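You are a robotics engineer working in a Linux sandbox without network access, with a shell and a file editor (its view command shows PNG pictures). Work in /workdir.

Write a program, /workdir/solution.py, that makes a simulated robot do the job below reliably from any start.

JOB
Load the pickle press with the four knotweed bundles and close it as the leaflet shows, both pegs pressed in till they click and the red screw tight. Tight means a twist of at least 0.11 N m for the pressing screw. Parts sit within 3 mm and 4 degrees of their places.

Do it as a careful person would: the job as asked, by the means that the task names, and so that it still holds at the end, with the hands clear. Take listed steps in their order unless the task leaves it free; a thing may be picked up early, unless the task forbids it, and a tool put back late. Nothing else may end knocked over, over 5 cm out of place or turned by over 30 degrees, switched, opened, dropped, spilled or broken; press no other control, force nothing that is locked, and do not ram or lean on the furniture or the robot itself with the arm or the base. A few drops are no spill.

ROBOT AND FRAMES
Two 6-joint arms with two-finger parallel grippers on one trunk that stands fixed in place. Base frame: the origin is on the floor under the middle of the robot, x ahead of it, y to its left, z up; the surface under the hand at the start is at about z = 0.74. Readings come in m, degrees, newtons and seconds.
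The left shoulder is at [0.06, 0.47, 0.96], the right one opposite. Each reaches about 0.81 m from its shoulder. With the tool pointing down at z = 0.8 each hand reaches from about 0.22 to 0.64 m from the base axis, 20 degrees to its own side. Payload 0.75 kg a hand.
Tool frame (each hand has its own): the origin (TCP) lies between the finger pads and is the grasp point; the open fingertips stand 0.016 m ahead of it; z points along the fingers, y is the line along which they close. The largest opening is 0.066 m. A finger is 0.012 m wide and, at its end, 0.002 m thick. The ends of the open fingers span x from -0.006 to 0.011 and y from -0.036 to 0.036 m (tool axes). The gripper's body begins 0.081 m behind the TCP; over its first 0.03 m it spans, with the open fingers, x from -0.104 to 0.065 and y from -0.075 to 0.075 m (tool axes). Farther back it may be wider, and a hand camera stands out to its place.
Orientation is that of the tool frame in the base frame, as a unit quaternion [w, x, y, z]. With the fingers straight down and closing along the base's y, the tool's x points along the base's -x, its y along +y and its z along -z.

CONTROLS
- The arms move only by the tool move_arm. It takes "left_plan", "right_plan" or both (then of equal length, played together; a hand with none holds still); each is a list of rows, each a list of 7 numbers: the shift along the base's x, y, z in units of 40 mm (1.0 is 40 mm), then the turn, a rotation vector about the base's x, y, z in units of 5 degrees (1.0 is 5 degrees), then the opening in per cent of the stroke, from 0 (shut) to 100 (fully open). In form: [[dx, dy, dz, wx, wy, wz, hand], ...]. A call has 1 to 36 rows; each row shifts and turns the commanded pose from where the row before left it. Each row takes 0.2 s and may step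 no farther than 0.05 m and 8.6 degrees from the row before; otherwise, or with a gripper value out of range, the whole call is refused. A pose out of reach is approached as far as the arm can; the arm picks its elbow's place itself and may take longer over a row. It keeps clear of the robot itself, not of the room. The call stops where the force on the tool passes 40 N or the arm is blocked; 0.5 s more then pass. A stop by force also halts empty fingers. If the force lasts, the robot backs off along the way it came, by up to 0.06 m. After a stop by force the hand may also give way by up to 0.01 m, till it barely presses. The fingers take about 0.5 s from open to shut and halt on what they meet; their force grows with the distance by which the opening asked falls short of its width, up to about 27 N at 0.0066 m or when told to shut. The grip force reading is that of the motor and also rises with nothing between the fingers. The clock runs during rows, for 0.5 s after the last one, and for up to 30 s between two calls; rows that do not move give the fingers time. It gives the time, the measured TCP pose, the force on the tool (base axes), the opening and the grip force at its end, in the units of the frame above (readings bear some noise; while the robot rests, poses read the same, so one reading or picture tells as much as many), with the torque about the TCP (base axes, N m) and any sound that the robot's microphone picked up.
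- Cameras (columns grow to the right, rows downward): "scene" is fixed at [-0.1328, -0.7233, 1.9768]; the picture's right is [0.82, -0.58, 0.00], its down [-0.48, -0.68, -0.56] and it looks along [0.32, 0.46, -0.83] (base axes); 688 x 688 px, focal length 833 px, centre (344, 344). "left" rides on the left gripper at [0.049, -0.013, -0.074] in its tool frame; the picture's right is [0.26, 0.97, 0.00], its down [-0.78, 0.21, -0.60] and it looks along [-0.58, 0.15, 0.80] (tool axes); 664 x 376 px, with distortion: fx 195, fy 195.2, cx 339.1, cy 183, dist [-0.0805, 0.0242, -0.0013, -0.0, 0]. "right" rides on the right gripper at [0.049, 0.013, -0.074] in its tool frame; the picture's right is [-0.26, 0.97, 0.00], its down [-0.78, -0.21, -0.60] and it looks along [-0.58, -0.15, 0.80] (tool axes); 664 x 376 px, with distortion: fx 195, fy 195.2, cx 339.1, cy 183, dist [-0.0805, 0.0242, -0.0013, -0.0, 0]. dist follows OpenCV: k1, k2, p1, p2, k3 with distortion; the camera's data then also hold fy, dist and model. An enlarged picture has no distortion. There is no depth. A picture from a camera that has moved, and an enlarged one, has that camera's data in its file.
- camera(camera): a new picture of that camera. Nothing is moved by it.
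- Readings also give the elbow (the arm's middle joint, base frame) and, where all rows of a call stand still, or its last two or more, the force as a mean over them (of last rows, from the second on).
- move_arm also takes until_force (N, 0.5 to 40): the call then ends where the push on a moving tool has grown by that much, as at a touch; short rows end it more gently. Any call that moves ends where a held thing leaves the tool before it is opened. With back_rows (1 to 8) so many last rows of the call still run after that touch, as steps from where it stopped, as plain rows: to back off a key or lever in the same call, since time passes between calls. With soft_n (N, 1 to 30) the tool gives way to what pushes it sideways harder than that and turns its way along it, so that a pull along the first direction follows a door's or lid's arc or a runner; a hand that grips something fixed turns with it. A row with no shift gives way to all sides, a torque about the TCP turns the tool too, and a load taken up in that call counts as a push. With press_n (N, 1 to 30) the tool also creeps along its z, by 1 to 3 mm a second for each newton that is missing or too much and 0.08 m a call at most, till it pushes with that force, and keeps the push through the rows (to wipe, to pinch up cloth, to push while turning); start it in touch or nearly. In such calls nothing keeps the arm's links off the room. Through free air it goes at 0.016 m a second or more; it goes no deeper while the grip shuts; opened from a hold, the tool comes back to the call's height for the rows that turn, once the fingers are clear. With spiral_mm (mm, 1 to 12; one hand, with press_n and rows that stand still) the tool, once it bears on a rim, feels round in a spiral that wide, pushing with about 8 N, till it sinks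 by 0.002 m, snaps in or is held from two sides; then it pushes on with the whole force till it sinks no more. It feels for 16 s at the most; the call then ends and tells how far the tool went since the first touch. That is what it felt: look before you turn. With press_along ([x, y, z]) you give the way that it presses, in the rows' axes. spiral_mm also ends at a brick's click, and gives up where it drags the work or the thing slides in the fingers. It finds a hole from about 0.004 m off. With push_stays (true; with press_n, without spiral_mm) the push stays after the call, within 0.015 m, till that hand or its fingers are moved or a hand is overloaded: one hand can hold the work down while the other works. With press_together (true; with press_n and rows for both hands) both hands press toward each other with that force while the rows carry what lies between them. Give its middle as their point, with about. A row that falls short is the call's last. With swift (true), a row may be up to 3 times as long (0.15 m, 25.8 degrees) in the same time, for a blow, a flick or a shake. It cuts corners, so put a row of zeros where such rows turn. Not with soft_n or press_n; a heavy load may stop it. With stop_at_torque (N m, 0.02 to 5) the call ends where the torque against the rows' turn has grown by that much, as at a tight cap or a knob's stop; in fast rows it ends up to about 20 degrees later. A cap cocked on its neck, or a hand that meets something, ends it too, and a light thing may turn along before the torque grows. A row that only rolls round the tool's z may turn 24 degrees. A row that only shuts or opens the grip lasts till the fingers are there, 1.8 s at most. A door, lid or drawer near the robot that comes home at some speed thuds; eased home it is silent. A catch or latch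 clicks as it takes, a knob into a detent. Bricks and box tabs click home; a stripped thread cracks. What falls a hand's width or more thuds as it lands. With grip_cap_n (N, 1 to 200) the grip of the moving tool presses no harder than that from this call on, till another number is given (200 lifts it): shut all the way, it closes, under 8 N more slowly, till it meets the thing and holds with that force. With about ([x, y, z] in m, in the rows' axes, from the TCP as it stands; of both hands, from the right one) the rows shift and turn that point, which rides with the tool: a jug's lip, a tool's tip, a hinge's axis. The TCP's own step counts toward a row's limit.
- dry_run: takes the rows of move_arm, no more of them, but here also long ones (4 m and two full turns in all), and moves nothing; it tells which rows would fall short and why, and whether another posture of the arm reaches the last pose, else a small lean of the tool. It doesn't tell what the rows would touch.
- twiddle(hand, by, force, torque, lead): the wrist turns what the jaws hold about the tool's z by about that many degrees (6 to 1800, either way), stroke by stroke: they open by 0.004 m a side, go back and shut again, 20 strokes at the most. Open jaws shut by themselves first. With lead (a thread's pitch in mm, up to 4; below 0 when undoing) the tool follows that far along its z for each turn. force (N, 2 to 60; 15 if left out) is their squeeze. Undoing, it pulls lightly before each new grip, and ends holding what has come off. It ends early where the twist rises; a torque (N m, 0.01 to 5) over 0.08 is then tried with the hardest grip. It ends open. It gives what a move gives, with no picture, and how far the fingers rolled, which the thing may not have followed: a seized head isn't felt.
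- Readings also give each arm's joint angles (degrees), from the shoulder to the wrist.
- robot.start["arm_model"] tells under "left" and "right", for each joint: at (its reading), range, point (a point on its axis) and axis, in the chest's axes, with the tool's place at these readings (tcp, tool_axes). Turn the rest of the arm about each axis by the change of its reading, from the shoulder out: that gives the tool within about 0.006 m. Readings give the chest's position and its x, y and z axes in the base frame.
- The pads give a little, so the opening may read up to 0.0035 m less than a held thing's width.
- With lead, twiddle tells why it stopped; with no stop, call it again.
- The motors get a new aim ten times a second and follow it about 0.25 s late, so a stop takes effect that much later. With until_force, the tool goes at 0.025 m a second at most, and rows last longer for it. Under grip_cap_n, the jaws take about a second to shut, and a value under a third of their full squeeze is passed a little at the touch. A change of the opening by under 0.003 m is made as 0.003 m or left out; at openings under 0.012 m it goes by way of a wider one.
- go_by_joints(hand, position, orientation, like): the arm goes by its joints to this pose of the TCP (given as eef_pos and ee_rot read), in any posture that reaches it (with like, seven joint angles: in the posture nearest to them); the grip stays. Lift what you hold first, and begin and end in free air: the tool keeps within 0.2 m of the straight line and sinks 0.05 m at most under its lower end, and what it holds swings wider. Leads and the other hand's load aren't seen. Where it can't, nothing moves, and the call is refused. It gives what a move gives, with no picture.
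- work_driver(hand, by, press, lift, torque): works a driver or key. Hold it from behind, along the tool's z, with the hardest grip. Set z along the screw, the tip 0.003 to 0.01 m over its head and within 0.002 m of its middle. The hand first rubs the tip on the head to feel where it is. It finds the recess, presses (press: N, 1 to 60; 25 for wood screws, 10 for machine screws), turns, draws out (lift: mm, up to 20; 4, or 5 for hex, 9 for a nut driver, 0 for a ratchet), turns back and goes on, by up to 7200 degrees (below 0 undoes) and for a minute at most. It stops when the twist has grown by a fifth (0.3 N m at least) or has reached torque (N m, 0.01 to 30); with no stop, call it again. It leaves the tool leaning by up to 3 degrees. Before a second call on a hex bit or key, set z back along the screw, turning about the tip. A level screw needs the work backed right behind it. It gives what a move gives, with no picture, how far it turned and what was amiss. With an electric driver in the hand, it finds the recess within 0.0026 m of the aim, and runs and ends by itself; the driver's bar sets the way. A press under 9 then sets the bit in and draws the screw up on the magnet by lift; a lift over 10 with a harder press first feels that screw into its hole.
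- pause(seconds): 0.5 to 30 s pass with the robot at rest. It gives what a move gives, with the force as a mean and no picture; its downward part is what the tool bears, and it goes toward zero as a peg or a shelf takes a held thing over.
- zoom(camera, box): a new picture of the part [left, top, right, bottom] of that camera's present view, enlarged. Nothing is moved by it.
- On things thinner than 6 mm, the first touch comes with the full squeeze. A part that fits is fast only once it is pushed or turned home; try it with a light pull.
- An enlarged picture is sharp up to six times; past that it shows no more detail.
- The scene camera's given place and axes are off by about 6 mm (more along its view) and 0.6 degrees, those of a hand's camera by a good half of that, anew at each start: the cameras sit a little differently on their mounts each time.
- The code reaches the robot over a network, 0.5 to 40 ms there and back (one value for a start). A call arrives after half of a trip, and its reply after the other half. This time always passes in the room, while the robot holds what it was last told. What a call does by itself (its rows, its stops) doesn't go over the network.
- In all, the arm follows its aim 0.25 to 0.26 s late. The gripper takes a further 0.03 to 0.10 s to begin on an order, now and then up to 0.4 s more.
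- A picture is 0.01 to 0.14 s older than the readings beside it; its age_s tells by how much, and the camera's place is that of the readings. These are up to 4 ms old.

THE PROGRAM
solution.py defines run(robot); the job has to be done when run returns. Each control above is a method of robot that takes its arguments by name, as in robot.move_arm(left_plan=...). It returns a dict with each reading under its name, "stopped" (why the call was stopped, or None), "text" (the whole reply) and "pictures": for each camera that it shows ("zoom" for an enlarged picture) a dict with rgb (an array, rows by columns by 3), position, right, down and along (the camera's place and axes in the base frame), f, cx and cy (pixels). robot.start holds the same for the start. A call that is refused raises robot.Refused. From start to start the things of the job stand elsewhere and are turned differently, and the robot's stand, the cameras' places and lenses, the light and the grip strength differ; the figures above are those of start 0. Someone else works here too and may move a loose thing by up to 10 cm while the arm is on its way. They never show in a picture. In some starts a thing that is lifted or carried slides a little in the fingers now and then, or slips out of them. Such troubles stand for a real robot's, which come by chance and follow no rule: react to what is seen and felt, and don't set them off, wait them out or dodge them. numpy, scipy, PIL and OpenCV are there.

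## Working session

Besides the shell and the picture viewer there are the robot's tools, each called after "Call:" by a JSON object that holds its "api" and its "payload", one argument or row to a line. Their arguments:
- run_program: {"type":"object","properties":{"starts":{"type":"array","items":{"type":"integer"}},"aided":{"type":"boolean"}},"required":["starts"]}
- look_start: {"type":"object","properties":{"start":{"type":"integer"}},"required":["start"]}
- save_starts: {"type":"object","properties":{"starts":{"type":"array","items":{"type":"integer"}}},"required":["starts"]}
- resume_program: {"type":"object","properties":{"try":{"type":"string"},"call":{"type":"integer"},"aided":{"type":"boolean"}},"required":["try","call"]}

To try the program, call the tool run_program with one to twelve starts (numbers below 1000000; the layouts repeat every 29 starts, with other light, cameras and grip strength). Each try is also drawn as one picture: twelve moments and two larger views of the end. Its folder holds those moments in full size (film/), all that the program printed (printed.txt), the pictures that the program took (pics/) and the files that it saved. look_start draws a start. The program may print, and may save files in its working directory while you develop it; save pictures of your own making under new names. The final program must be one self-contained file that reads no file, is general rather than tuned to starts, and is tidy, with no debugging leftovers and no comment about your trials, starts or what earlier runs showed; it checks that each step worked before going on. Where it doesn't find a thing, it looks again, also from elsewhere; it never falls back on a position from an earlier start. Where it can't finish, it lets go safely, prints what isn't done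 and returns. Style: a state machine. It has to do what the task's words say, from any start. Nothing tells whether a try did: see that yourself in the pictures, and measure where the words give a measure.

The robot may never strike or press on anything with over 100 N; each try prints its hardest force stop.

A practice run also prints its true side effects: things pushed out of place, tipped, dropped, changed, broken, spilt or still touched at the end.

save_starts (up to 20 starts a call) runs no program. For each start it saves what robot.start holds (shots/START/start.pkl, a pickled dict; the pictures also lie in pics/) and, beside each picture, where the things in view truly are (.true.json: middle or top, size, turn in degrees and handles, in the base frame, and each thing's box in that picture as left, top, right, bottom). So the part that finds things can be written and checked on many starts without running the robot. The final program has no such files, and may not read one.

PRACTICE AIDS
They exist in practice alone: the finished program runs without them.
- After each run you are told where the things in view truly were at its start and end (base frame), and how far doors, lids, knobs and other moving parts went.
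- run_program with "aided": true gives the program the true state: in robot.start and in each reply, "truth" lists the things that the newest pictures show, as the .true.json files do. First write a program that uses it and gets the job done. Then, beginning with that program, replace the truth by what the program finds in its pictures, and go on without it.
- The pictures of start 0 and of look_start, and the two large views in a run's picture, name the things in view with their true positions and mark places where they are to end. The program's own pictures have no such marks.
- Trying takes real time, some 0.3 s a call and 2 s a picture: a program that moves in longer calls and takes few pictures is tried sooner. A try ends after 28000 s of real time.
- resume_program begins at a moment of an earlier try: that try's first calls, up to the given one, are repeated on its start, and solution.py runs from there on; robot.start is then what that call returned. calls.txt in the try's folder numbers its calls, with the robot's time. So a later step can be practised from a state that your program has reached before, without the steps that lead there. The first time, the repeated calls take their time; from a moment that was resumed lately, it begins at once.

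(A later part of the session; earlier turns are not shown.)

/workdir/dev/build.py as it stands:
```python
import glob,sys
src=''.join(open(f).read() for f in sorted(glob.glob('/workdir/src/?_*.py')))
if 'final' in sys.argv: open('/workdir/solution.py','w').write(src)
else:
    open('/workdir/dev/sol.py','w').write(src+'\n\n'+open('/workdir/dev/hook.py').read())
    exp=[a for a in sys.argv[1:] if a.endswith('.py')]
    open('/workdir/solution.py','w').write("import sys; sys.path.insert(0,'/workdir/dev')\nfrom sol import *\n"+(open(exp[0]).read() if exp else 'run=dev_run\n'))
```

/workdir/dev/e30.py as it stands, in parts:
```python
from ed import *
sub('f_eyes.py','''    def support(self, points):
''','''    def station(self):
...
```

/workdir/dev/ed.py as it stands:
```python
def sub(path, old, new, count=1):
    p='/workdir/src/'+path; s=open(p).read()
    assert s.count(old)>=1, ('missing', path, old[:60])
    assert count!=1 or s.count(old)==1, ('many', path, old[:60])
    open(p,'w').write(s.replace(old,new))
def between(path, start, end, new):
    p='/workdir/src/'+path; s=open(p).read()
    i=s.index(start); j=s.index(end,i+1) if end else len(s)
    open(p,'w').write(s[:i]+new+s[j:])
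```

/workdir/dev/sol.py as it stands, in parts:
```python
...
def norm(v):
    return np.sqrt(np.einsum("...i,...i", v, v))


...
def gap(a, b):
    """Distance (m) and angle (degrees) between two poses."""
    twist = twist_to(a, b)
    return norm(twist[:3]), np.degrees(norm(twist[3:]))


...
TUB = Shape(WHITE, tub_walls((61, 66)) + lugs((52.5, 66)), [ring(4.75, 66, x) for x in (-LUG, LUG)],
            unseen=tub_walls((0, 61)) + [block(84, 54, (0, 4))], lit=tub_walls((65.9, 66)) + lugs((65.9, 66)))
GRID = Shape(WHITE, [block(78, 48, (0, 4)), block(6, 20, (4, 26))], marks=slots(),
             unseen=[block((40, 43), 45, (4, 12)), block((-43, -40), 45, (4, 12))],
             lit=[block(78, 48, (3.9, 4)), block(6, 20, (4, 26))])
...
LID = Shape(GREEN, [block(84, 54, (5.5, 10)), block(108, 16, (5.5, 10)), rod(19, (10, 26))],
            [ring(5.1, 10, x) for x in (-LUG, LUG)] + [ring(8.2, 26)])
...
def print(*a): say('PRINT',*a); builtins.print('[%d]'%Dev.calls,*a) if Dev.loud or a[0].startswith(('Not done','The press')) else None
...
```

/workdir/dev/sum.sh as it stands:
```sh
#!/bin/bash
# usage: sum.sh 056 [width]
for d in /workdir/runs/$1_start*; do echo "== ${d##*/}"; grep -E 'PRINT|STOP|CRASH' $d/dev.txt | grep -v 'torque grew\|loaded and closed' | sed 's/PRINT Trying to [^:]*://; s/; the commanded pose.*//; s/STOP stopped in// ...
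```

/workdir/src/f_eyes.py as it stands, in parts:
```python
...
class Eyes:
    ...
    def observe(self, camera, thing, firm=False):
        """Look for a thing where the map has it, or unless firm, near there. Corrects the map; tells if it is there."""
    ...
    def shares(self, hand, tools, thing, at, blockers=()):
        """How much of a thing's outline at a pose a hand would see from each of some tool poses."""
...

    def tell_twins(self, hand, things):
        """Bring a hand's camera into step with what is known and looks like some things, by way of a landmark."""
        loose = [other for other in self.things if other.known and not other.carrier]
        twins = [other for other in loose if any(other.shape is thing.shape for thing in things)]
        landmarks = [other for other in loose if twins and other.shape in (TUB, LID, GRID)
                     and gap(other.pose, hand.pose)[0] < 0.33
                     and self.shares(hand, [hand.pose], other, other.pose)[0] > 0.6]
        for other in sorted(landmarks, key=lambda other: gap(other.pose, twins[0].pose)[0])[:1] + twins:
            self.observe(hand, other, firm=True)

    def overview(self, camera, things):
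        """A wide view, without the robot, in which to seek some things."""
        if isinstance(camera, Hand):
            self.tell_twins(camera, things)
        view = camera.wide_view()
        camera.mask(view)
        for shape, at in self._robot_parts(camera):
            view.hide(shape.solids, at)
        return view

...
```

View /workdir/dev/m.png

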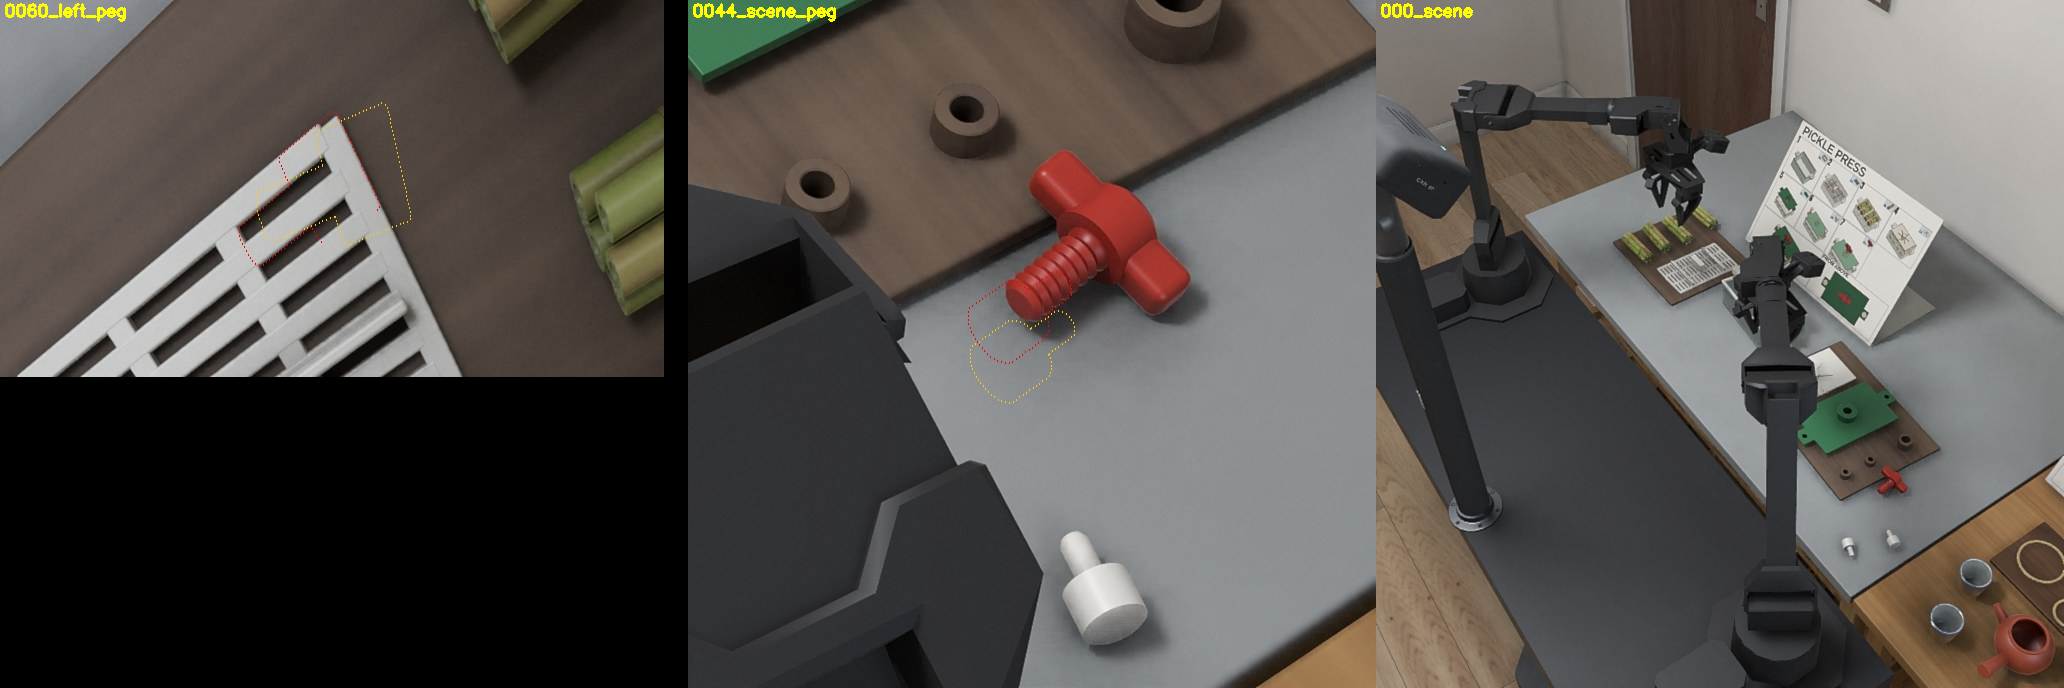

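```bash
cd /workdir; cat > dev/u16.py <<'EOF'
import glob,re,numpy as np,collections
S=collections.defaultdict(list)
for f in sorted(glob.glob('/workdir/runs/0[5-9][0-9]_*/dev.txt')):
    ex=[]; m0=None
    for l in open(f):
        m=re.match(r'\[(\d+) \d+\]  measure (\w+) ([a-z ]+) span .*match (\S+) .*shown (\S+) surp (\S+).*err \[([^\]]+)\]',l)
        if m: m0=m
        m=re.match(r'\[(\d+) \d+\] examine ([a-z ]+) (\S+) \[([^\]]+)\]',l)
        if m: ex.append((m[2],float(m[3]),np.array(m[4].split(),float),m0)); continue
        m=re.match(r'\[(\d+) \d+\] FOUND (\w+) ([a-z ]+) \[([^\]]+)\] err \[([^\]]+)\]',l)
        if m and m[3] in('peg','bundle','screw','plate','grid','lid','tub'):
            p=np.array(m[4].split(),float); e=np.linalg.norm(np.array(m[5].split(),float)[:2])
            c=[x for x in ex[-10:] if x[0]==m[3] and np.linalg.norm((x[2]-p)[:2])<.04]
            if not c: continue
            x=max(c,key=lambda x:x[1])
            S['scene' if m[2]=='scene' else 'hand',m[3]].append((x[1],e>35,f.split('/')[3],m[1]))
for k,v in sorted(S.items()):
    d=[x for x in v if x[0]<=.04]
    print(k,len(v),'doubtful true',sorted(x[0] for x in d if not x[1])[:14],len([x for x in d if not x[1]]),'\n    FALSE',[(x[0],x[2],x[3]) for x in v if x[1]][:8])
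EOF
python3 dev/u16.py
```

```text
('hand', 'bundle') 64 doubtful true [-0.09, -0.07, -0.05, -0.02, -0.0, 0.02, 0.03, 0.04, 0.04] 9 
    FALSE [(-0.07, '076_start126', '568'), (0.03, '079_start126', '607')]
('hand', 'grid') 17 doubtful true [-0.1, -0.08, -0.08, -0.02, -0.02, -0.02, -0.01, 0.0, 0.03, 0.04, 0.04, 0.04, 0.04] 13 
    FALSE []
('hand', 'lid') 8 doubtful true [-0.01, 0.0, -0.0, 0.01, 0.03] 5 
    FALSE []
('hand', 'peg') 71 doubtful true [-0.06, -0.03, -0.01, -0.0, 0.02, 0.03, 0.03, 0.03, 0.04] 9 
    FALSE [(0.0, '086_start185', '68')]
('hand', 'plate') 12 doubtful true [-0.1, -0.01, 0.01, 0.01, 0.01, 0.01, 0.01, 0.03, 0.04] 9 
    FALSE []
('hand', 'screw') 25 doubtful true [-0.15, -0.05, -0.05, -0.03, -0.01, -0.01, 0.0, 0.01, 0.02] 9 
    FALSE []
('hand', 'tub') 7 doubtful true [-0.08, -0.07, -0.04, -0.01, 0.02] 5 
    FALSE []
('scene', 'bundle') 338 doubtful true [0.01, 0.01] 2 
    FALSE []
('scene', 'grid') 98 doubtful true [-0.09, -0.07, -0.07, -0.03, -0.03, -0.02, 0.04, 0.04] 8 
    FALSE []
('scene', 'lid') 106 doubtful true [-0.07, -0.04, -0.04, -0.04, -0.03, -0.03, -0.03, -0.03, -0.03, -0.03, -0.03, -0.02, -0.02, -0.02] 26 
    FALSE []
('scene', 'peg') 136 doubtful true [-0.08, -0.07, -0.04, -0.03, -0.03, -0.02, 0.0, -0.0, 0.01, 0.02, 0.02, 0.02, 0.02, 0.03] 23 
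    FALSE [(-0.16, '053_start3', '788'), (-0.17, '061_start9', '690'), (-0.17, '061_start9', '722'), (-0.17, '061_start9', '749'), (0.13, '079_start135', '36'), (-0.08, '079_start136', '48'), (-0.0, '081_start148', '46'), (-0.05, '084_start156', '56')]
('scene', 'plate') 102 doubtful true [-0.08, -0.08, -0.07, -0.06, -0.06, -0.06, -0.05, -0.05, -0.05, -0.03, 0.0, 0.0, -0.0, -0.0] 24 
    FALSE []
('scene', 'screw') 82 doubtful true [-0.08, -0.08, -0.07, -0.07, -0.07, -0.06, -0.05, -0.04, -0.02, -0.02, -0.02, -0.02, -0.01, 0.01] 22 
    FALSE [(0.05, '076_start126', '153'), (0.03, '079_start126', '168')]
('scene', 'tub') 113 doubtful true [-0.09, -0.09, -0.08, -0.08, -0.06, -0.06, -0.05, -0.03, -0.03, -0.01, -0.01, 0.04, 0.04, 0.04] 18 
    FALSE [(-0.1, '079_start126', '228')]
```

```bash
cd /workdir/dev; cat > e31.py <<'EOF'
from ed import *
between('f_eyes.py','    def tell_twins(','    def overview(','''    def take_bearings(self, hand, things):
        """Bring a hand's camera into step with a landmark, and then with what is known and looks like some things."""
        loose = [other for other in self.things if other.known and not other.carrier]
        twins = [other for other in loose if any(other.shape is thing.shape for thing in things)]
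        landmarks = [other for other in loose if other.shape in (TUB, LID, GRID)
                     and gap(other.pose, hand.pose)[0] < 0.33
                     and self.shares(hand, [hand.pose], other, other.pose)[0] > 0.6]
        for other in sorted(landmarks, key=lambda other: gap(other.pose, [*twins, hand][0].pose)[0])[:1] + twins:
            self.observe(hand, other, firm=True)

''')
sub('f_eyes.py','self.tell_twins(','self.take_bearings(')
EOF
python3 e31.py; cd ..; grep -n tell_twins dev/hook.py src/*.py; python3 dev/build.py; awk 'length>120' src/*.py
```

```text
(no output)
```

Call:
{"api": "run_program", "payload": {
  "starts": [185,161,162,163,164,165,166,167,168,169,170,171],
  "aided": true
}}

```text
start 185: the program ran to its end; ended at 1577 s after 1052 calls; force stops 0; side effects: none; picture: runs/087_start185/film.png
truly, at the start (base frame, m): pickle press tub middle [0.508, 0.165, 0.773], turned -96.0 degrees; drain grid middle [0.476, 0.366, 0.761], turned 0.0 degrees; knotweed bundle middle [0.395, 0.488, 0.762], turned 2.0 degrees; knotweed bundle middle [0.449, 0.493, 0.762], turned -2.0 degrees; knotweed bundle middle [0.503, 0.489, 0.762], turned 1.0 degrees; knotweed bundle middle [0.579, 0.502, 0.762], turned 3.0 degrees; pressing plate middle [0.483, -0.03, 0.758], turned -4.0 degrees; pickle press lid middle [0.474, -0.15, 0.761], turned -4.0 degrees; locking peg middle [0.298, -0.371, 0.75], turned -114.0 degrees; locking peg middle [0.371, -0.397, 0.75], turned 73.0 degrees; pressing screw middle [0.439, -0.311, 0.753], turned 96.0 degrees; pickle press board middle [0.475, -0.134, 0.754], turned -94.0 degrees; knotweed bundle board middle [0.476, 0.428, 0.744], turned -90.0 degrees
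truly, at the end (base frame, m): pickle press tub middle [0.364, 0.138, 0.773], turned -84.0 degrees; drain grid middle [0.363, 0.138, 0.757], turned -84.0 degrees; knotweed bundle middle [0.371, 0.075, 0.762], turned 96.0 degrees; knotweed bundle middle [0.357, 0.198, 0.762], turned -82.0 degrees; knotweed bundle middle [0.362, 0.16, 0.762], turned -83.0 degrees; knotweed bundle middle [0.366, 0.115, 0.762], turned -82.0 degrees; pressing plate middle [0.363, 0.139, 0.786], turned -84.0 degrees; pickle press lid middle [0.364, 0.138, 0.813], turned 95.0 degrees; locking peg middle [0.374, 0.042, 0.811], turned -159.0 degrees; locking peg middle [0.354, 0.233, 0.811], turned -12.0 degrees; pressing screw middle [0.364, 0.138, 0.821], turned 127.0 degrees
[1052] The press is loaded and closed, both pegs have clicked and the screw is tight.

start 161: the program ran to its end; ended at 1446 s after 1028 calls; force stops 0; side effects: none; picture: runs/087_start161/film.png
truly, at the start (base frame, m): pickle press tub middle [0.472, 0.083, 0.773], turned 1.0 degrees; drain grid middle [0.501, 0.264, 0.761], turned 8.0 degrees; knotweed bundle middle [0.37, 0.386, 0.762], turned 4.0 degrees; knotweed bundle middle [0.424, 0.393, 0.762], turned 0.0 degrees; knotweed bundle middle [0.478, 0.381, 0.762], turned -2.0 degrees; knotweed bundle middle [0.687, 0.448, 0.754], turned -168.0 degrees; pressing plate middle [0.46, -0.139, 0.758], turned 0.0 degrees; pickle press lid middle [0.46, -0.259, 0.761], turned 0.0 degrees; locking peg middle [0.317, -0.027, 0.75], turned -136.0 degrees; locking peg middle [0.597, -0.423, 0.75], turned 174.0 degrees; pressing screw middle [0.36, -0.396, 0.761], turned 144.0 degrees; knotweed bundle board middle [0.453, 0.329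, 0.744], turned -88.0 degrees; pickle press board middle [0.46, -0.243, 0.754], turned -90.0 degrees; pickle press leaflet middle [0.73, 0.017, 0.873], turned -85.0 degrees
truly, at the end (base frame, m): pickle press tub middle [0.403, 0.093, 0.773], turned -17.0 degrees; drain grid middle [0.403, 0.092, 0.757], turned -17.0 degrees; knotweed bundle middle [0.459, 0.076, 0.762], turned 163.0 degrees; knotweed bundle middle [0.347, 0.111, 0.762], turned -15.0 degrees; knotweed bundle middle [0.424, 0.087, 0.762], turned 163.0 degrees; knotweed bundle middle [0.38, 0.1, 0.762], turned -17.0 degrees; pressing plate middle [0.402, 0.093, 0.786], turned -18.0 degrees; pickle press lid middle [0.403, 0.093, 0.813], turned -18.0 degrees; locking peg middle [0.495, 0.065, 0.811], turned 105.0 degrees; locking peg middle [0.311, 0.122, 0.811], turned -67.0 degrees; pressing screw middle [0.403, 0.093, 0.821], turned 178.0 degrees; pickle press board middle [0.46, -0.243, 0.754], turned -90.0 degrees
[1028] The press is loaded and closed, both pegs have clicked and the screw is tight.

start 162: the program ran to its end; ended at 1391 s after 974 calls; force stops 0; side effects: none; picture: runs/087_start162/film.png
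truly, at the start (base frame, m): pickle press tub middle [0.509, 0.115, 0.773], turned 34.0 degrees; drain grid middle [0.51, 0.316, 0.761], turned 0.0 degrees; knotweed bundle middle [0.429, 0.438, 0.762], turned 2.0 degrees; knotweed bundle middle [0.483, 0.443, 0.762], turned -2.0 degrees; knotweed bundle middle [0.537, 0.439, 0.762], turned 1.0 degrees; knotweed bundle middle [0.648, 0.352, 0.754], turned -162.0 degrees; pressing plate middle [0.468, -0.081, 0.758], turned 3.0 degrees; pickle press lid middle [0.474, -0.201, 0.761], turned 3.0 degrees; locking peg middle [0.356, -0.282, 0.751], turned 133.0 degrees; locking peg middle [0.456, -0.275, 0.758], turned 82.0 degrees; pressing screw middle [0.584, -0.412, 0.753], turned 14.0 degrees; pickle press board middle [0.473, -0.185, 0.754], turned -87.0 degrees; knotweed bundle board middle [0.51, 0.378, 0.744], turned -90.0 degrees
truly, at the end (base frame, m): pickle press tub middle [0.434, 0.107, 0.773], turned 29.0 degrees; drain grid middle [0.436, 0.107, 0.757], turned 29.0 degrees; knotweed bundle middle [0.381, 0.075, 0.762], turned 31.0 degrees; knotweed bundle middle [0.454, 0.118, 0.762], turned 29.0 degrees; knotweed bundle middle [0.414, 0.095, 0.762], turned -151.0 degrees; pressing plate middle [0.434, 0.105, 0.786], turned 29.0 degrees; pickle press lid middle [0.435, 0.107, 0.813], turned 28.0 degrees; locking peg middle [0.35, 0.061, 0.811], turned -40.0 degrees; locking peg middle [0.519, 0.153, 0.811], turned 44.0 degrees; pressing screw middle [0.435, 0.107, 0.821], turned 120.0 degrees
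[974] The press is loaded and closed, both pegs have clicked and the screw is tight.

start 163: the program ran to its end; ended at 1415 s after 981 calls; force stops 0; side effects: none; picture: runs/087_start163/film.png
truly, at the start (base frame, m): pickle press tub middle [0.389, -0.025, 0.773], turned 13.0 degrees; drain grid middle [0.41, 0.216, 0.761], turned 0.0 degrees; knotweed bundle middle [0.355, 0.464, 0.754], turned -124.0 degrees; knotweed bundle middle [0.383, 0.343, 0.762], turned -2.0 degrees; knotweed bundle middle [0.437, 0.339, 0.762], turned 1.0 degrees; knotweed bundle middle [0.491, 0.341, 0.762], turned -3.0 degrees; pressing plate middle [0.383, -0.195, 0.758], turned -1.0 degrees; pickle press lid middle [0.38, -0.315, 0.761], turned -1.0 degrees; locking peg middle [0.498, -0.152, 0.758], turned -11.0 degrees; locking peg middle [0.639, -0.459, 0.75], turned 124.0 degrees; pressing screw middle [0.336, -0.464, 0.755], turned 22.0 degrees; pickle press board middle [0.381, -0.299, 0.754], turned -91.0 degrees; knotweed bundle board middle [0.41, 0.278, 0.744], turned -90.0 degrees; pickle press leaflet middle [0.675, 0.047, 0.873], turned -92.0 degrees
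truly, at the end (base frame, m): pickle press tub middle [0.331, 0.063, 0.773], turned -5.0 degrees; drain grid middle [0.33, 0.063, 0.757], turned -5.0 degrees; knotweed bundle middle [0.392, 0.057, 0.762], turned -4.0 degrees; knotweed bundle middle [0.272, 0.069, 0.762], turned -5.0 degrees; knotweed bundle middle [0.308, 0.066, 0.762], turned -5.0 degrees; knotweed bundle middle [0.354, 0.062, 0.762], turned -6.0 degrees; pressing plate middle [0.332, 0.063, 0.786], turned -6.0 degrees; pickle press lid middle [0.331, 0.063, 0.813], turned 174.0 degrees; locking peg middle [0.427, 0.054, 0.811], turned -103.0 degrees; locking peg middle [0.236, 0.072, 0.811], turned -54.0 degrees; pressing screw middle [0.331, 0.063, 0.821], turned -171.0 degrees; pickle press board middle [0.381, -0.299, 0.754], turned -91.0 degrees; knotweed bundle board middle [0.41, 0.278, 0.744], turned -90.0 degrees
[981] The press is loaded and closed, both pegs have clicked and the screw is tight.

start 164: the program ran to its end; ended at 1485 s after 1003 calls; force stops 0; side effects: none; picture: runs/087_start164/film.png
truly, at the start (base frame, m): pickle press tub middle [0.482, -0.003, 0.773], turned 176.0 degrees; drain grid middle [0.548, 0.185, 0.761], turned -98.0 degrees; knotweed bundle middle [0.429, 0.225, 0.762], turned 169.0 degrees; knotweed bundle middle [0.473, 0.342, 0.762], turned 0.0 degrees; knotweed bundle middle [0.527, 0.34, 0.762], turned 3.0 degrees; knotweed bundle middle [0.397, 0.099, 0.754], turned 102.0 degrees; pressing plate middle [0.496, -0.169, 0.758], turned 0.0 degrees; pickle press lid middle [0.496, -0.289, 0.761], turned 0.0 degrees; locking peg middle [0.58, -0.392, 0.758], turned -124.0 degrees; locking peg middle [0.496,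 -0.41, 0.758], turned 118.0 degrees; pressing screw middle [0.426, -0.435, 0.761], turned 174.0 degrees; knotweed bundle board middle [0.502, 0.278, 0.744], turned -88.0 degrees; pickle press board middle [0.496, -0.273, 0.754], turned -90.0 degrees
truly, at the end (base frame, m): pickle press tub middle [0.397, 0.029, 0.773], turned 90.0 degrees; drain grid middle [0.395, 0.03, 0.757], turned -90.0 degrees; knotweed bundle middle [0.397, 0.052, 0.762], turned -91.0 degrees; knotweed bundle middle [0.398, 0.091, 0.762], turned -91.0 degrees; knotweed bundle middle [0.397, 0.006, 0.762], turned 90.0 degrees; knotweed bundle middle [0.397, -0.03, 0.762], turned -90.0 degrees; pressing plate middle [0.397, 0.03, 0.786], turned -91.0 degrees; pickle press lid middle [0.397, 0.029, 0.813], turned 89.0 degrees; locking peg middle [0.396, -0.067, 0.811], turned -168.0 degrees; locking peg middle [0.398, 0.125, 0.811], turned -164.0 degrees; pressing screw middle [0.397, 0.029, 0.821], turned 110.0 degrees
[1003] The press is loaded and closed, both pegs have clicked and the screw is tight.

start 165: the program ran to its end; ended at 1147 s after 804 calls; force stops 0; side effects: none; picture: runs/087_start165/film.png
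truly, at the start (base frame, m): pickle press tub middle [0.428, 0.071, 0.773], turned -170.0 degrees; drain grid middle [0.374, 0.247, 0.76], turned 100.0 degrees; knotweed bundle middle [0.518, 0.357, 0.762], turned 82.0 degrees; knotweed bundle middle [0.383, 0.443, 0.762], turned -2.0 degrees; knotweed bundle middle [0.437, 0.439, 0.762], turned 1.0 degrees; knotweed bundle middle [0.329, 0.562, 0.754], turned 86.0 degrees; pressing plate middle [0.413, -0.079, 0.758], turned -2.0 degrees; pickle press lid middle [0.408, -0.199, 0.761], turned -2.0 degrees; locking peg middle [0.4, -0.288, 0.758], turned -112.0 degrees; locking peg middle [0.289, -0.271, 0.752], turned -179.0 degrees; pressing screw middle [0.31, -0.428, 0.753], turned 44.0 degrees; pickle press board middle [0.409, -0.183, 0.754], turned -92.0 degrees; pickle press leaflet middle [0.675, 0.11, 0.873], turned -90.0 degrees
truly, at the end (base frame, m): pickle press tub middle [0.358, 0.057, 0.773], turned -179.0 degrees; drain grid middle [0.358, 0.059, 0.757], turned -179.0 degrees; knotweed bundle middle [0.334, 0.058, 0.762], turned 0.0 degrees; knotweed bundle middle [0.297, 0.057, 0.762], turned 0.0 degrees; knotweed bundle middle [0.38, 0.058, 0.762], turned -179.0 degrees; knotweed bundle middle [0.418, 0.058, 0.762], turned -179.0 degrees; pressing plate middle [0.358, 0.059, 0.786], turned 0.0 degrees; pickle press lid middle [0.359, 0.057, 0.813], turned 1.0 degrees; locking peg middle [0.454, 0.058, 0.811], turned -112.0 degrees; locking peg middle [0.262, 0.056, 0.811], turned -71.0 degrees; pressing screw middle [0.359, 0.057, 0.821], turned -164.0 degrees; pickle press board middle [0.408, -0.184, 0.754], turned -93.0 degrees; knotweed bundle board middle [0.41, 0.378, 0.744],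 turned -90.0 degrees
[804] The press is loaded and closed, both pegs have clicked and the screw is tight.

start 166: the program ran to its end; ended at 1171 s after 793 calls; force stops 0; side effects: none; picture: runs/087_start166/film.png
truly, at the start (base frame, m): pickle press tub middle [0.485, 0.041, 0.773], turned 144.0 degrees; drain grid middle [0.438, 0.232, 0.761], turned -16.0 degrees; knotweed bundle middle [0.359, 0.468, 0.76], turned 21.0 degrees; knotweed bundle middle [0.429, 0.394, 0.762], turned 1.0 degrees; knotweed bundle middle [0.484, 0.393, 0.762], turned 4.0 degrees; knotweed bundle middle [0.579, 0.432, 0.759], turned 40.0 degrees; pressing plate middle [0.46, -0.139, 0.758], turned 0.0 degrees; pickle press lid middle [0.46, -0.259, 0.761], turned 0.0 degrees; locking peg middle [0.575, -0.346, 0.758], turned 142.0 degrees; locking peg middle [0.612, -0.226, 0.75], turned 90.0 degrees; pressing screw middle [0.433, -0.468, 0.753], turned 175.0 degrees; pickle press board middle [0.46, -0.243, 0.754], turned -90.0 degrees; knotweed bundle board middle [0.46, 0.331, 0.744], turned -87.0 degrees; pickle press leaflet middle [0.728, 0.048, 0.873], turned -90.0 degrees
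truly, at the end (base frame, m): pickle press tub middle [0.353, 0.074, 0.773], turned 89.0 degrees; drain grid middle [0.353, 0.074, 0.757], turned 89.0 degrees; knotweed bundle middle [0.355, 0.134, 0.762], turned -91.0 degrees; knotweed bundle middle [0.352, 0.014, 0.762], turned 88.0 degrees; knotweed bundle middle [0.353, 0.051, 0.762], turned 89.0 degrees; pressing plate middle [0.354, 0.073, 0.786], turned -92.0 degrees; pickle press lid middle [0.354, 0.073, 0.813], turned 89.0 degrees; locking peg middle [0.355, 0.17, 0.811], turned -126.0 degrees; locking peg middle [0.351, -0.022, 0.811], turned -89.0 degrees; pressing screw middle [0.354, 0.073, 0.821], turned 120.0 degrees; pickle press board middle [0.46, -0.243, 0.754], turned -90.0 degrees
[793] The press is loaded and closed, both pegs have clicked and the screw is tight.

start 167: the program ran to its end; ended at 1096 s after 782 calls; force stops 0; side effects: none; picture: runs/087_start167/film.png
truly, at the start (base frame, m): pickle press tub middle [0.464, 0.025, 0.773], turned 16.0 degrees; drain grid middle [0.46, 0.266, 0.761], turned 0.0 degrees; knotweed bundle middle [0.59, 0.305, 0.754], turned -9.0 degrees; knotweed bundle middle [0.433, 0.393, 0.762], turned -2.0 degrees; knotweed bundle middle [0.491, 0.373, 0.762], turned 164.0 degrees; knotweed bundle middle [0.505, 0.508, 0.754], turned 35.0 degrees; pressing plate middle [0.442, -0.137, 0.758], turned 0.0 degrees; pickle press lid middle [0.443, -0.257, 0.761], turned 0.0 degrees; locking peg middle [0.606, -0.458, 0.75], turned 121.0 degrees; locking peg middle [0.298, -0.433, 0.75], turned -75.0 degrees; pressing screw middle [0.66, -0.346, 0.753], turned -123.0 degrees; pickle press board middle [0.443, -0.241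, 0.754], turned -90.0 degrees; knotweed bundle board middle [0.46, 0.328, 0.744], turned -90.0 degrees; pickle press leaflet middle [0.729, 0.02, 0.873], turned -96.0 degrees
truly, at the end (base frame, m): pickle press tub middle [0.355, 0.065, 0.773], turned -95.0 degrees; drain grid middle [0.355, 0.067, 0.757], turned 85.0 degrees; knotweed bundle middle [0.357, 0.089, 0.762], turned 86.0 degrees; knotweed bundle middle [0.351, 0.007, 0.762], turned 86.0 degrees; knotweed bundle middle [0.36, 0.126, 0.762], turned 86.0 degrees; pressing plate middle [0.355, 0.065, 0.786], turned -95.0 degrees; pickle press lid middle [0.356, 0.065, 0.813], turned 85.0 degrees; locking peg middle [0.363, 0.161, 0.811], turned 50.0 degrees; locking peg middle [0.347, -0.03, 0.811], turned -90.0 degrees; pressing screw middle [0.356, 0.065, 0.821], turned 120.0 degrees; pickle press board middle [0.443, -0.241, 0.754], turned -90.0 degrees
[782] The press is loaded and closed, both pegs have clicked and the screw is tight.

start 168: the program ran to its end; ended at 1245 s after 847 calls; force stops 0; side effects: none; picture: runs/087_start168/film.png
truly, at the start (base frame, m): pickle press tub middle [0.434, 0.075, 0.773], turned 32.0 degrees; drain grid middle [0.46, 0.266, 0.761], turned 0.0 degrees; knotweed bundle middle [0.375, 0.437, 0.762], turned -175.0 degrees; knotweed bundle middle [0.433, 0.393, 0.762], turned -2.0 degrees; knotweed bundle middle [0.487, 0.389, 0.762], turned 1.0 degrees; knotweed bundle middle [0.609, 0.334, 0.758], turned -127.0 degrees; pressing plate middle [0.437, -0.112, 0.758], turned 4.0 degrees; pickle press lid middle [0.444, -0.232, 0.761], turned 4.0 degrees; locking peg middle [0.612, -0.179, 0.75], turned 48.0 degrees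; locking peg middle [0.616, -0.37, 0.75], turned 114.0 degrees; pressing screw middle [0.405, -0.358, 0.761], turned 10.0 degrees; pickle press board middle [0.443, -0.216, 0.754], turned -86.0 degrees; knotweed bundle board middle [0.46, 0.328, 0.744], turned -90.0 degrees
truly, at the end (base frame, m): pickle press tub middle [0.398, 0.047, 0.773], turned -5.0 degrees; drain grid middle [0.397, 0.047, 0.757], turned -5.0 degrees; knotweed bundle middle [0.457, 0.043, 0.762], turned -5.0 degrees; knotweed bundle middle [0.338, 0.053, 0.762], turned -7.0 degrees; knotweed bundle middle [0.421, 0.045, 0.762], turned -5.0 degrees; knotweed bundle middle [0.375, 0.049, 0.762], turned 175.0 degrees; pressing plate middle [0.398, 0.047, 0.786], turned -5.0 degrees; pickle press lid middle [0.399, 0.046, 0.813], turned -5.0 degrees; locking peg middle [0.494, 0.038, 0.811], turned -108.0 degrees; locking peg middle [0.303, 0.055, 0.811], turned -53.0 degrees; pressing screw middle [0.399, 0.046, 0.821], turned 174.0 degrees; pickle press board middle [0.444, -0.216, 0.754], turned -86.0 degrees
[847] The press is loaded and closed, both pegs have clicked and the screw is tight.

start 169: the program ran to its end; ended at 747 s after 532 calls; force stops 0; side effects: none; picture: runs/087_start169/film.png
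truly, at the start (base frame, m): pickle press tub middle [0.513, 0.064, 0.773], turned 98.0 degrees; drain grid middle [0.46, 0.266, 0.761], turned 0.0 degrees; knotweed bundle middle [0.383, 0.424, 0.762], turned -4.0 degrees; knotweed bundle middle [0.433, 0.393, 0.762], turned -2.0 degrees; knotweed bundle middle [0.487, 0.389, 0.762], turned 1.0 degrees; knotweed bundle middle [0.345, 0.099, 0.754], turned 108.0 degrees; pressing plate middle [0.449, -0.15, 0.758], turned -1.0 degrees; pickle press lid middle [0.447, -0.27, 0.761], turned -1.0 degrees; locking peg middle [0.479, -0.428, 0.75], turned -65.0 degrees; locking peg middle [0.625, -0.357, 0.75], turned 118.0 degrees; pressing screw middle [0.533, -0.444, 0.753], turned -163.0 degrees; knotweed bundle board middle [0.46, 0.328, 0.744], turned -90.0 degrees; pickle press leaflet middle [0.734, 0.029, 0.873], turned -93.0 degrees; pickle press board middle [0.447, -0.254, 0.754], turned -91.0 degrees
truly, at the end (base frame, m): pickle press tub middle [0.352, 0.067, 0.773], turned 88.0 degrees; drain grid middle [0.351, 0.066, 0.757], turned 89.0 degrees; knotweed bundle middle [0.35, 0.043, 0.762], turned -92.0 degrees; knotweed bundle middle [0.355, 0.126, 0.762], turned -90.0 degrees; knotweed bundle middle [0.353, 0.089, 0.762], turned -92.0 degrees; knotweed bundle middle [0.35, 0.006, 0.762], turned 88.0 degrees; pressing plate middle [0.343, -0.09, 0.794], turned -78.0 degrees; pickle press lid middle [0.447, -0.27, 0.761], turned -1.0 degrees; locking peg middle [0.479, -0.428, 0.75], turned -65.0 degrees; locking peg middle [0.625, -0.357, 0.75], turned 118.0 degrees; pressing screw middle [0.533, -0.444, 0.753], turned -163.0 degrees; pickle press board middle [0.447, -0.254, 0.754], turned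 -91.0 degrees
[532] Not done: put the plate on the bundles; put the lid on; press both pegs in till they click; put the screw into the lid; tighten the screw

start 170: the program ran to its end; ended at 1256 s after 868 calls; force stops 0; side effects: none; picture: runs/087_start170/film.png
truly, at the start (base frame, m): pickle press tub middle [0.4, 0.111, 0.773], turned -58.0 degrees; drain grid middle [0.41, 0.316, 0.761], turned 0.0 degrees; knotweed bundle middle [0.449, 0.577, 0.754], turned -84.0 degrees; knotweed bundle middle [0.369, 0.408, 0.762], turned 97.0 degrees; knotweed bundle middle [0.453, 0.435, 0.762], turned 5.0 degrees; knotweed bundle middle [0.558, 0.479, 0.758], turned -124.0 degrees; pressing plate middle [0.346, -0.083, 0.758], turned -1.0 degrees; pickle press lid middle [0.391, -0.204, 0.761], turned 0.0 degrees; locking peg middle [0.477, -0.323, 0.758], turned 95.0 degrees; locking peg middle [0.3, -0.385, 0.75], turned 168.0 degrees; pressing screw middle [0.655, -0.278, 0.753], turned 82.0 degrees; pickle press board middle [0.391, -0.188, 0.754], turned -90.0 degrees; knotweed bundle board middle [0.41, 0.378, 0.744], turned -90.0 degrees; pickle press leaflet middle [0.68, 0.09, 0.873], turned -93.0 degrees
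truly, at the end (base frame, m): pickle press tub middle [0.394, 0.095, 0.773], turned -60.0 degrees; drain grid middle [0.393, 0.095, 0.757], turned -60.0 degrees; knotweed bundle middle [0.407, 0.075, 0.762], turned 121.0 degrees; knotweed bundle middle [0.425, 0.045, 0.762], turned -59.0 degrees; knotweed bundle middle [0.382, 0.115, 0.762], turned -59.0 degrees; knotweed bundle middle [0.364, 0.147, 0.762], turned -59.0 degrees; pressing plate middle [0.395, 0.096, 0.786], turned -60.0 degrees; pickle press lid middle [0.395, 0.095, 0.813], turned -60.0 degrees; locking peg middle [0.442, 0.012, 0.811], turned -154.0 degrees; locking peg middle [0.346, 0.178, 0.811], turned -138.0 degrees; pressing screw middle [0.395, 0.095, 0.821], turned 120.0 degrees; pickle press board middle [0.391, -0.188, 0.754], turned -90.0 degrees; knotweed bundle board middle [0.41, 0.378, 0.744], turned -90.0 degrees
[868] The press is loaded and closed, both pegs have clicked and the screw is tight.

start 171: the program ran to its end; ended at 1362 s after 998 calls; force stops 0; side effects: none; picture: runs/087_start171/film.png
truly, at the start (base frame, m): pickle press tub middle [0.403, 0.098, 0.773], turned 1.0 degrees; drain grid middle [0.388, 0.262, 0.761], turned -37.0 degrees; knotweed bundle middle [0.338, 0.438, 0.762], turned 2.0 degrees; knotweed bundle middle [0.392, 0.443, 0.762], turned -2.0 degrees; knotweed bundle middle [0.446, 0.438, 0.762], turned 1.0 degrees; knotweed bundle middle [0.552, 0.509, 0.754], turned 37.0 degrees; pressing plate middle [0.388, -0.089, 0.758], turned -1.0 degrees; pickle press lid middle [0.386, -0.209, 0.761], turned -1.0 degrees; locking peg middle [0.562, -0.251, 0.75], turned 54.0 degrees; locking peg middle [0.614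, -0.155, 0.75], turned 168.0 degrees; pressing screw middle [0.421, -0.432, 0.753], turned -166.0 degrees; pickle press board middle [0.386, -0.193, 0.754], turned -91.0 degrees; knotweed bundle board middle [0.419, 0.378, 0.744], turned -90.0 degrees; pickle press leaflet middle [0.681, 0.105, 0.873], turned -95.0 degrees
truly, at the end (base frame, m): pickle press tub middle [0.339, 0.059, 0.773], turned -2.0 degrees; drain grid middle [0.338, 0.06, 0.757], turned -1.0 degrees; knotweed bundle middle [0.398, 0.057, 0.762], turned 179.0 degrees; knotweed bundle middle [0.278, 0.063, 0.762], turned -1.0 degrees; knotweed bundle middle [0.361, 0.06, 0.762], turned -1.0 degrees; knotweed bundle middle [0.314, 0.06, 0.762], turned -1.0 degrees; pressing plate middle [0.338, 0.059, 0.786], turned -1.0 degrees; pickle press lid middle [0.339, 0.059, 0.813], turned 178.0 degrees; locking peg middle [0.435, 0.056, 0.811], turned -91.0 degrees; locking peg middle [0.243, 0.062, 0.811], turned -51.0 degrees; pressing screw middle [0.339, 0.059, 0.821], turned 121.0 degrees; pickle press board middle [0.386, -0.193, 0.754], turned -91.0 degrees; knotweed bundle board middle [0.419, 0.378, 0.744], turned -90.0 degrees
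[998] The press is loaded and closed, both pegs have clicked and the screw is tight.
```

```bash
cd /workdir; python3 dev/build.py final; cp solution.py dev/final_v7.py; dev/sum.sh 087 90 | awk '{print}' | cut -c1-200
```

```text
== 087_start161
[83 82]  the tub is not where it was
[249 309]  the bundle does not sit in its place
[309 379]  the bundle does not sit in its place
[418 516]  the bundle does not sit in its place
[868 1180]  the fingers met something on the way to the screw
G(0.3 -1.0 4 y0 t0) B(58.5 0.1 22 y0 t57) B(-58.8 0.8 22 y2 t0) B(21.8 0.4 22 y0 t0) B(-24.0 -0.0 22 y0 t0) 
== 087_start162
[44 61]  the tub is not where it was
[164 226]  the bundle does not sit in its place
[182 258]  the fingers met something on the way to the bundle
[205 302]  the fingers met something on the way to the bundle
[453 598]  the bundle does not sit in its place
[536 715]  the plate caught on the tub
G(1.7 -1.0 4 y0 t0) B(59.4 -2.1 22 y0 t0) B(-61.9 -2.3 22 y2 t0) B(22.8 -0.1 22 y0 t0) B(-23.3 -0.8 22 y0 t57) 
== 087_start163
[167 235]  not found: leaflet
[295 405]  the bundle is not where it was
[425 565]  the bundle does not sit in its place
[597 805]  the plate is not where it was
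[704 971]  the peg is not where it was
G(-1.0 -0.1 4 y0 t0) B(61.3 -0.7 22 y1 t0) B(-59.3 0.8 22 y0 t0) B(-23.2 1.0 22 y0 t0) B(23.0 1.0 22 y-1 t0) 
== 087_start164
[117 185]  the grid is not where it was
[280 375]  the bundle does not sit in its place
[616 861]  the plate could not be lined up
[857 1223]  the fingers met something on the way to the screw
G(1.0 2.0 4 y0 t0) B(23.0 0.0 22 y-1 t0) B(62.0 -1.0 22 y-1 t0) B(-23.0 0.0 22 y0 t0) B(-59.0 0.0 22 y0 t0) 
== 087_start165
[501 682]  the peg is not where it was
G(0.0 2.0 4 y0 t0) B(-24.0 1.4 22 y-1 t0) B(-61.0 1.1 22 y-1 t0) B(22.0 0.6 22 y0 t0) B(60.0 -0.0 22 y0 t0) 
== 087_start166
[107 147]  the tub is not where it was
[494 686]  the right arm was held back: something is in its way
G(0.0 0.0 4 y0 t0) B(60.0 -1.0 22 y0 t0) B(-60.0 -0.0 22 y-1 t0) B(23.0 -0.6 22 y-1 t0) B(-23.0 -0.4 22 y0 t0) 
== 087_start167
[583 763]  the peg is not where it was
G(-2.0 -0.2 4 y0 t0) B(-24.1 -0.1 22 y1 t0) B(58.1 1.1 22 y1 t0) B(22.1 -0.1 22 y0 t0) B(-61.2 -0.3 22 y1 t0) 
== 087_start168
[94 141]  row 6 (left hand): the held thing left the tool
[95 142]  the grid slipped out of the fingers
[288 386]  the bundle does not sit in its place
[305 428]  the fingers met something on the way to the bundle
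[554 780]  the lid did not sink into the tub
G(-1.0 -0.1 4 y0 t0) B(59.1 1.2 22 y0 t0) B(-60.3 0.7 22 y-2 t0) B(23.1 0.0 22 y0 t0) B(-23.1 -0.0 22 y0 t0) 
== 087_start169
[462 647]  the plate caught on the tub
[484 673]  the plate caught on the tub
[515 714]  the plate caught on the tub
[519 723]  there is no place to put the plate down
[519 723]  there is no place to put the plate down
[519 723]  there is no place to put the plate down
[519 723]  there is no place to put the plate down
[519 723]  there is no place to put the plate down
[519 723]  there is no place to put the plate down
[532 747] PRINT Not done: put the plate on the bundles; put the lid on; press both pegs in
G(-1.0 1.0 4 y1 t0) B(-24.1 1.2 22 y0 t0) B(59.1 -0.9 22 y2 t0) B(22.0 -0.2 22 y0 t0) B(-61.0 -0.1 22 y0 t0) 
== 087_start170
[428 536]  the tub is not to be seen
[529 702]  the lid did not sink into the tub
[721 1004]  the fingers met something on the way to the screw
G(0.5 0.9 4 y0 t0) B(-23.8 -1.3 22 y1 t0) B(-58.8 -1.8 22 y1 t0) B(23.3 0.4 22 y1 t0) B(60.0 -0.0 22 y1 t0) 
== 087_start171
[236 274]  the bundle does not sit in its place
[292 345]  the bundle does not come to its place
[410 475]  the bundle does not sit in its place
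[467 557]  the bundle is not where it was
[603 747]  row 5 (right hand): the held thing left the tool
[604 748]  the plate slipped out of the fingers
[960 1297]  the fingers did not close on the screw's wings
[968 1306]  the left arm cannot follow the way
G(-1.0 1.0 4 y1 t0) B(59.0 0.1 22 y1 t57) B(-61.1 1.9 22 y1 t0) B(22.0 1.8 22 y1 t0) B(-25.0 0.1 22 y1 t57) 
== 087_start185
[141 184]  row 17 (left hand): the held thing left the tool
[142 185]  the grid slipped out of the fingers
[498 665]  the plate caught on the tub
[529 706]  the left arm was held back: something is in its way
[558 748]  the plate is not where it was
[656 917]  the lid did not sink into the tub
[723 1027]  the peg is not where it was
[889 1293]  the fingers met something on the way to the screw
G(0.1 1.0 4 y0 t0) B(-63.4 -0.4 22 y0 t0) B(60.4 0.7 22 y2 t0) B(22.1 -0.3 22 y1 t0) B(-23.1 0.4 22 y2 t0) 
```

```bash
cd /workdir; . dev/fn.sh; type rng | tail -5; grep -E "PRINT|STOP|TOOK plate|SIGHT plate|lowered|WATCHER|line |inhand" runs/087_start169/dev.txt | awk -F'[][ ]' '$2>=440' | cut -c1-170 | head -70
```

```text
rng is a function
rng () 
{ 
    awk -F'[][ ]' -v a=$2 -v b=$3 '$2>=a && $2<=b' runs/$1/dev.txt | grep -E "${4:-.}" | cut -c1-${5:-150}
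}
[441 621] inhand right True [-0.5 -0.   0.3  1.   0.   0.3]
[443 621] inhand left True [ 4.8 -0.1 -2.   2.5 -2.6 -1.6]
[444 621] SIGHT plate [-1.7  5.7 80.9] yaw 0.3 tilt 3.5 TRUE [-1.   1.  78.5] yaw -1 tilt 2
[449 632] inhand right False [ 4.3  0.3 -1.7  2.6 -2.8 -1.7]
[451 632] inhand left True [ 1.5 -0.2  0.5  3.   1.9  0.1]
[452 632] SIGHT plate [ 0.6 -3.8 73.6] yaw -1.4 tilt 4.7 TRUE [ 1.2 -5.  72.5] yaw -1 tilt 3
[456 641] inhand right True [ 0.7  1.1 -0.3  1.3  0.2  0.6]
[458 641] inhand left True [0.6 0.9 0.  1.3 0.2 0.4]
[459 641] SIGHT plate [ 0.8 -0.4 76.1] yaw 0.6 tilt 1.9 TRUE [-1.  -0.  75.5] yaw 1 tilt 2
[460 644] line right [347.6  64.9 829.9] lag [ 1.9 -1.8  0.2] F [-1.0, -7.1, -0.3] w 26.6
[461 645] line right [347.7  66.5 828.4] lag [ 1.8 -3.4 -4.3] F [-1.1, -1.2, 4.0] w 26.6
[461 645] lowered 26.3
[462 647] line right [344.4  69.2 840.4] lag [ 3.3 -2.7  3. ] F [4.1, 9.8, -3.3] w 26.6
[462 647] PRINT Trying to put the plate on the bundles: the plate caught on the tub
[463 648] line right [341.1  70.  845.6] lag [ 3.3 -0.8  4.8] F [-0.1, -0.3, -4.3] w 26.6
[464 650] line right [338.1  70.7 864.9] lag [ 3.  -0.7  5.7] F [1.1, 3.8, -4.2] w 26.6
[466 652] inhand right True [ 0.3  1.  -0.1  1.1 -0.1  0.4]
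[468 655] WATCHER left
[472 661] inhand right True [ 0.6 -0.1 -0.3 -0.2 -0.2  0.3]
[474 661] inhand left True [ 0.6 -0.  -0.3 -0.2 -0.   0.3]
[475 661] SIGHT plate [ 2.   1.7 83.8] yaw -0.4 tilt 0.5 TRUE [ 1.9  2.1 84.5] yaw 0 tilt 0
[478 667] inhand right True [ 0.6 -0.  -0.4 -0.3 -0.2  0.4]
[480 667] inhand left True [ 0.7 -0.  -0.7 -0.4 -0.4  0.4]
[481 667] SIGHT plate [-0.   0.1 77.7] yaw -0.2 tilt 0.6 TRUE [ 0.   0.  77.5] yaw 0 tilt 1
[482 670] line right [350.5  66.5 831.8] lag [ 0.1 -1.5 -2.3] F [-2.5, -5.3, 1.0] w 26.6
[483 671] line right [351.1  67.6 828. ] lag [-0.5 -2.6 -4.5] F [-1.7, -4.3, 3.8] w 26.6
[483 671] lowered 26.5
[484 673] line right [350.4  68.5 839.2] lag [ 0.7 -0.9  3.8] F [0.9, 2.6, -4.3] w 26.6
[484 673] PRINT Trying to put the plate on the bundles: the plate caught on the tub
[486 678] line right [349.1  69.7 844.8] lag [ 1.3 -1.2  4.4] F [1.3, 1.3, -3.8] w 26.6
[487 680] line right [346.9  70.7 864.6] lag [ 2.2 -1.   5.2] F [1.1, 3.5, -4.0] w 26.6
[489 682] inhand right True [ 0.7 -0.1 -0.7 -0.6 -0.3  0.6]
[491 686] WATCHER left
[495 693] inhand right True [-1.3 -0.1  0.5  0.1  0.8  0.2]
[497 693] inhand left True [-1.3 -0.1  0.5  0.1  0.6  0.2]
[498 693] SIGHT plate [-1.3 -2.9 84.9] yaw -0.2 tilt 0.3 TRUE [-1.9 -2.1 84.5] yaw 0 tilt 0
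[502 700] inhand right True [-1.3 -0.2  0.6  0.1  0.8  0.3]
[504 700] inhand left True [-1.1 -0.2  0.6  0.1  0.8  0.2]
[505 700] SIGHT plate [ 2.  -2.6 79.9] yaw -0.2 tilt 0.1 TRUE [ 2.1 -1.9 79.5] yaw 0 tilt 0
[509 708] inhand right True [-1.2 -0.3  0.6  0.   0.8  0.3]
[511 708] inhand left True [-1.2 -0.4  0.6 -0.   0.7  0.3]
[512 708] SIGHT plate [-0.  -0.8 77.3] yaw -0.0 tilt 0.0 TRUE [ 0.   0.  76.5] yaw 0 tilt 0
[513 710] line right [345.7  65.5 829.3] lag [ 3.2 -1.1  0.2] F [0.4, 2.6, 2.4] w 26.6
[514 712] line right [346.3  66.5 829.4] lag [ 2.6 -2.1 -5.9] F [-1.0, 0.1, 6.0] w 26.6
[514 712] lowered 27.9
[515 714] line right [344.   66.5 839.2] lag [2.3 0.  5.2] F [0.5, 2.8, -4.4] w 26.6
[515 714] PRINT Trying to put the plate on the bundles: the plate caught on the tub
[517 719] line right [341.7  66.7 843.4] lag [ 2.3 -0.2  5.8] F [1.5, 2.7, -3.9] w 26.6
[518 720] line right [339.6  66.6 862.1] lag [2.1 0.1 6.3] F [0.6, 2.2, -4.3] w 26.6
[519 723] PRINT Trying to put the plate on the bundles: there is no place to put the plate down
[519 723] PRINT Trying to put the plate on the bundles: there is no place to put the plate down
[519 723] PRINT Trying to put the plate on the bundles: there is no place to put the plate down
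[519 723] PRINT Trying to put the plate on the bundles: there is no place to put the plate down
[519 723] PRINT Trying to put the plate on the bundles: there is no place to put the plate down
[519 723] PRINT Trying to put the plate on the bundles: there is no place to put the plate down
[520 725] line right [337.8 -95.9 859.6] lag [0.1 0.2 2.8] F [-0.2, 1.3, 1.5] w 26.6
[521 726] line right [338.2 -97.4 854. ] lag [-0.3  1.7  2.4] F [-0.4, 1.1, 2.2] w 26.6
[522 728] line right [338.2 -97.  847.1] lag [-0.3  1.3  3.3] F [0.5, 0.8, 1.3] w 26.6
[523 730] line right [338.1 -97.5 842.3] lag [-0.2  1.8  2.1] F [0.9, 0.5, 1.5] w 26.6
[524 731] line right [338.4 -97.3 836.4] lag [-0.5  1.6  2. ] F [1.1, 0.3, 1.1] w 26.6
[525 733] line right [338.3 -97.2 831.3] lag [-0.4  1.5  1.1] F [-0.4, 0.9, 3.1] w 26.6
[526 734] line right [338.6 -95.9 829. ] lag [-0.7  0.2 -2.6] F [0.3, -0.5, 6.1] w 26.6
[527 736] line right [340.6 -95.9 824.3] lag [-2.7  0.2 -3.9] F [-1.8, -3.9, 10.2] w 26.9
[528 737] line right [341.5 -95.1 819.2] lag [-3.6 -0.6 -4.8] F [-2.0, -3.2, 9.8] w 27.3
[529 739] line right [341.8 -94.4 815.1] lag [-3.9 -1.3 -6.7] F [-3.8, -4.2, 14.1] w 27.3
[529 739] lowered -53.3
[531 743] line right [ 321.9 -106.2  852.5] lag [1.5 0.8 2.1] F [2.4, 4.8, -2.6] w 46.5
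[532 747] PRINT Not done: put the plate on the bundles; put the lid on; press both pegs in till they click; put the screw into the lid; tighten the screw
```

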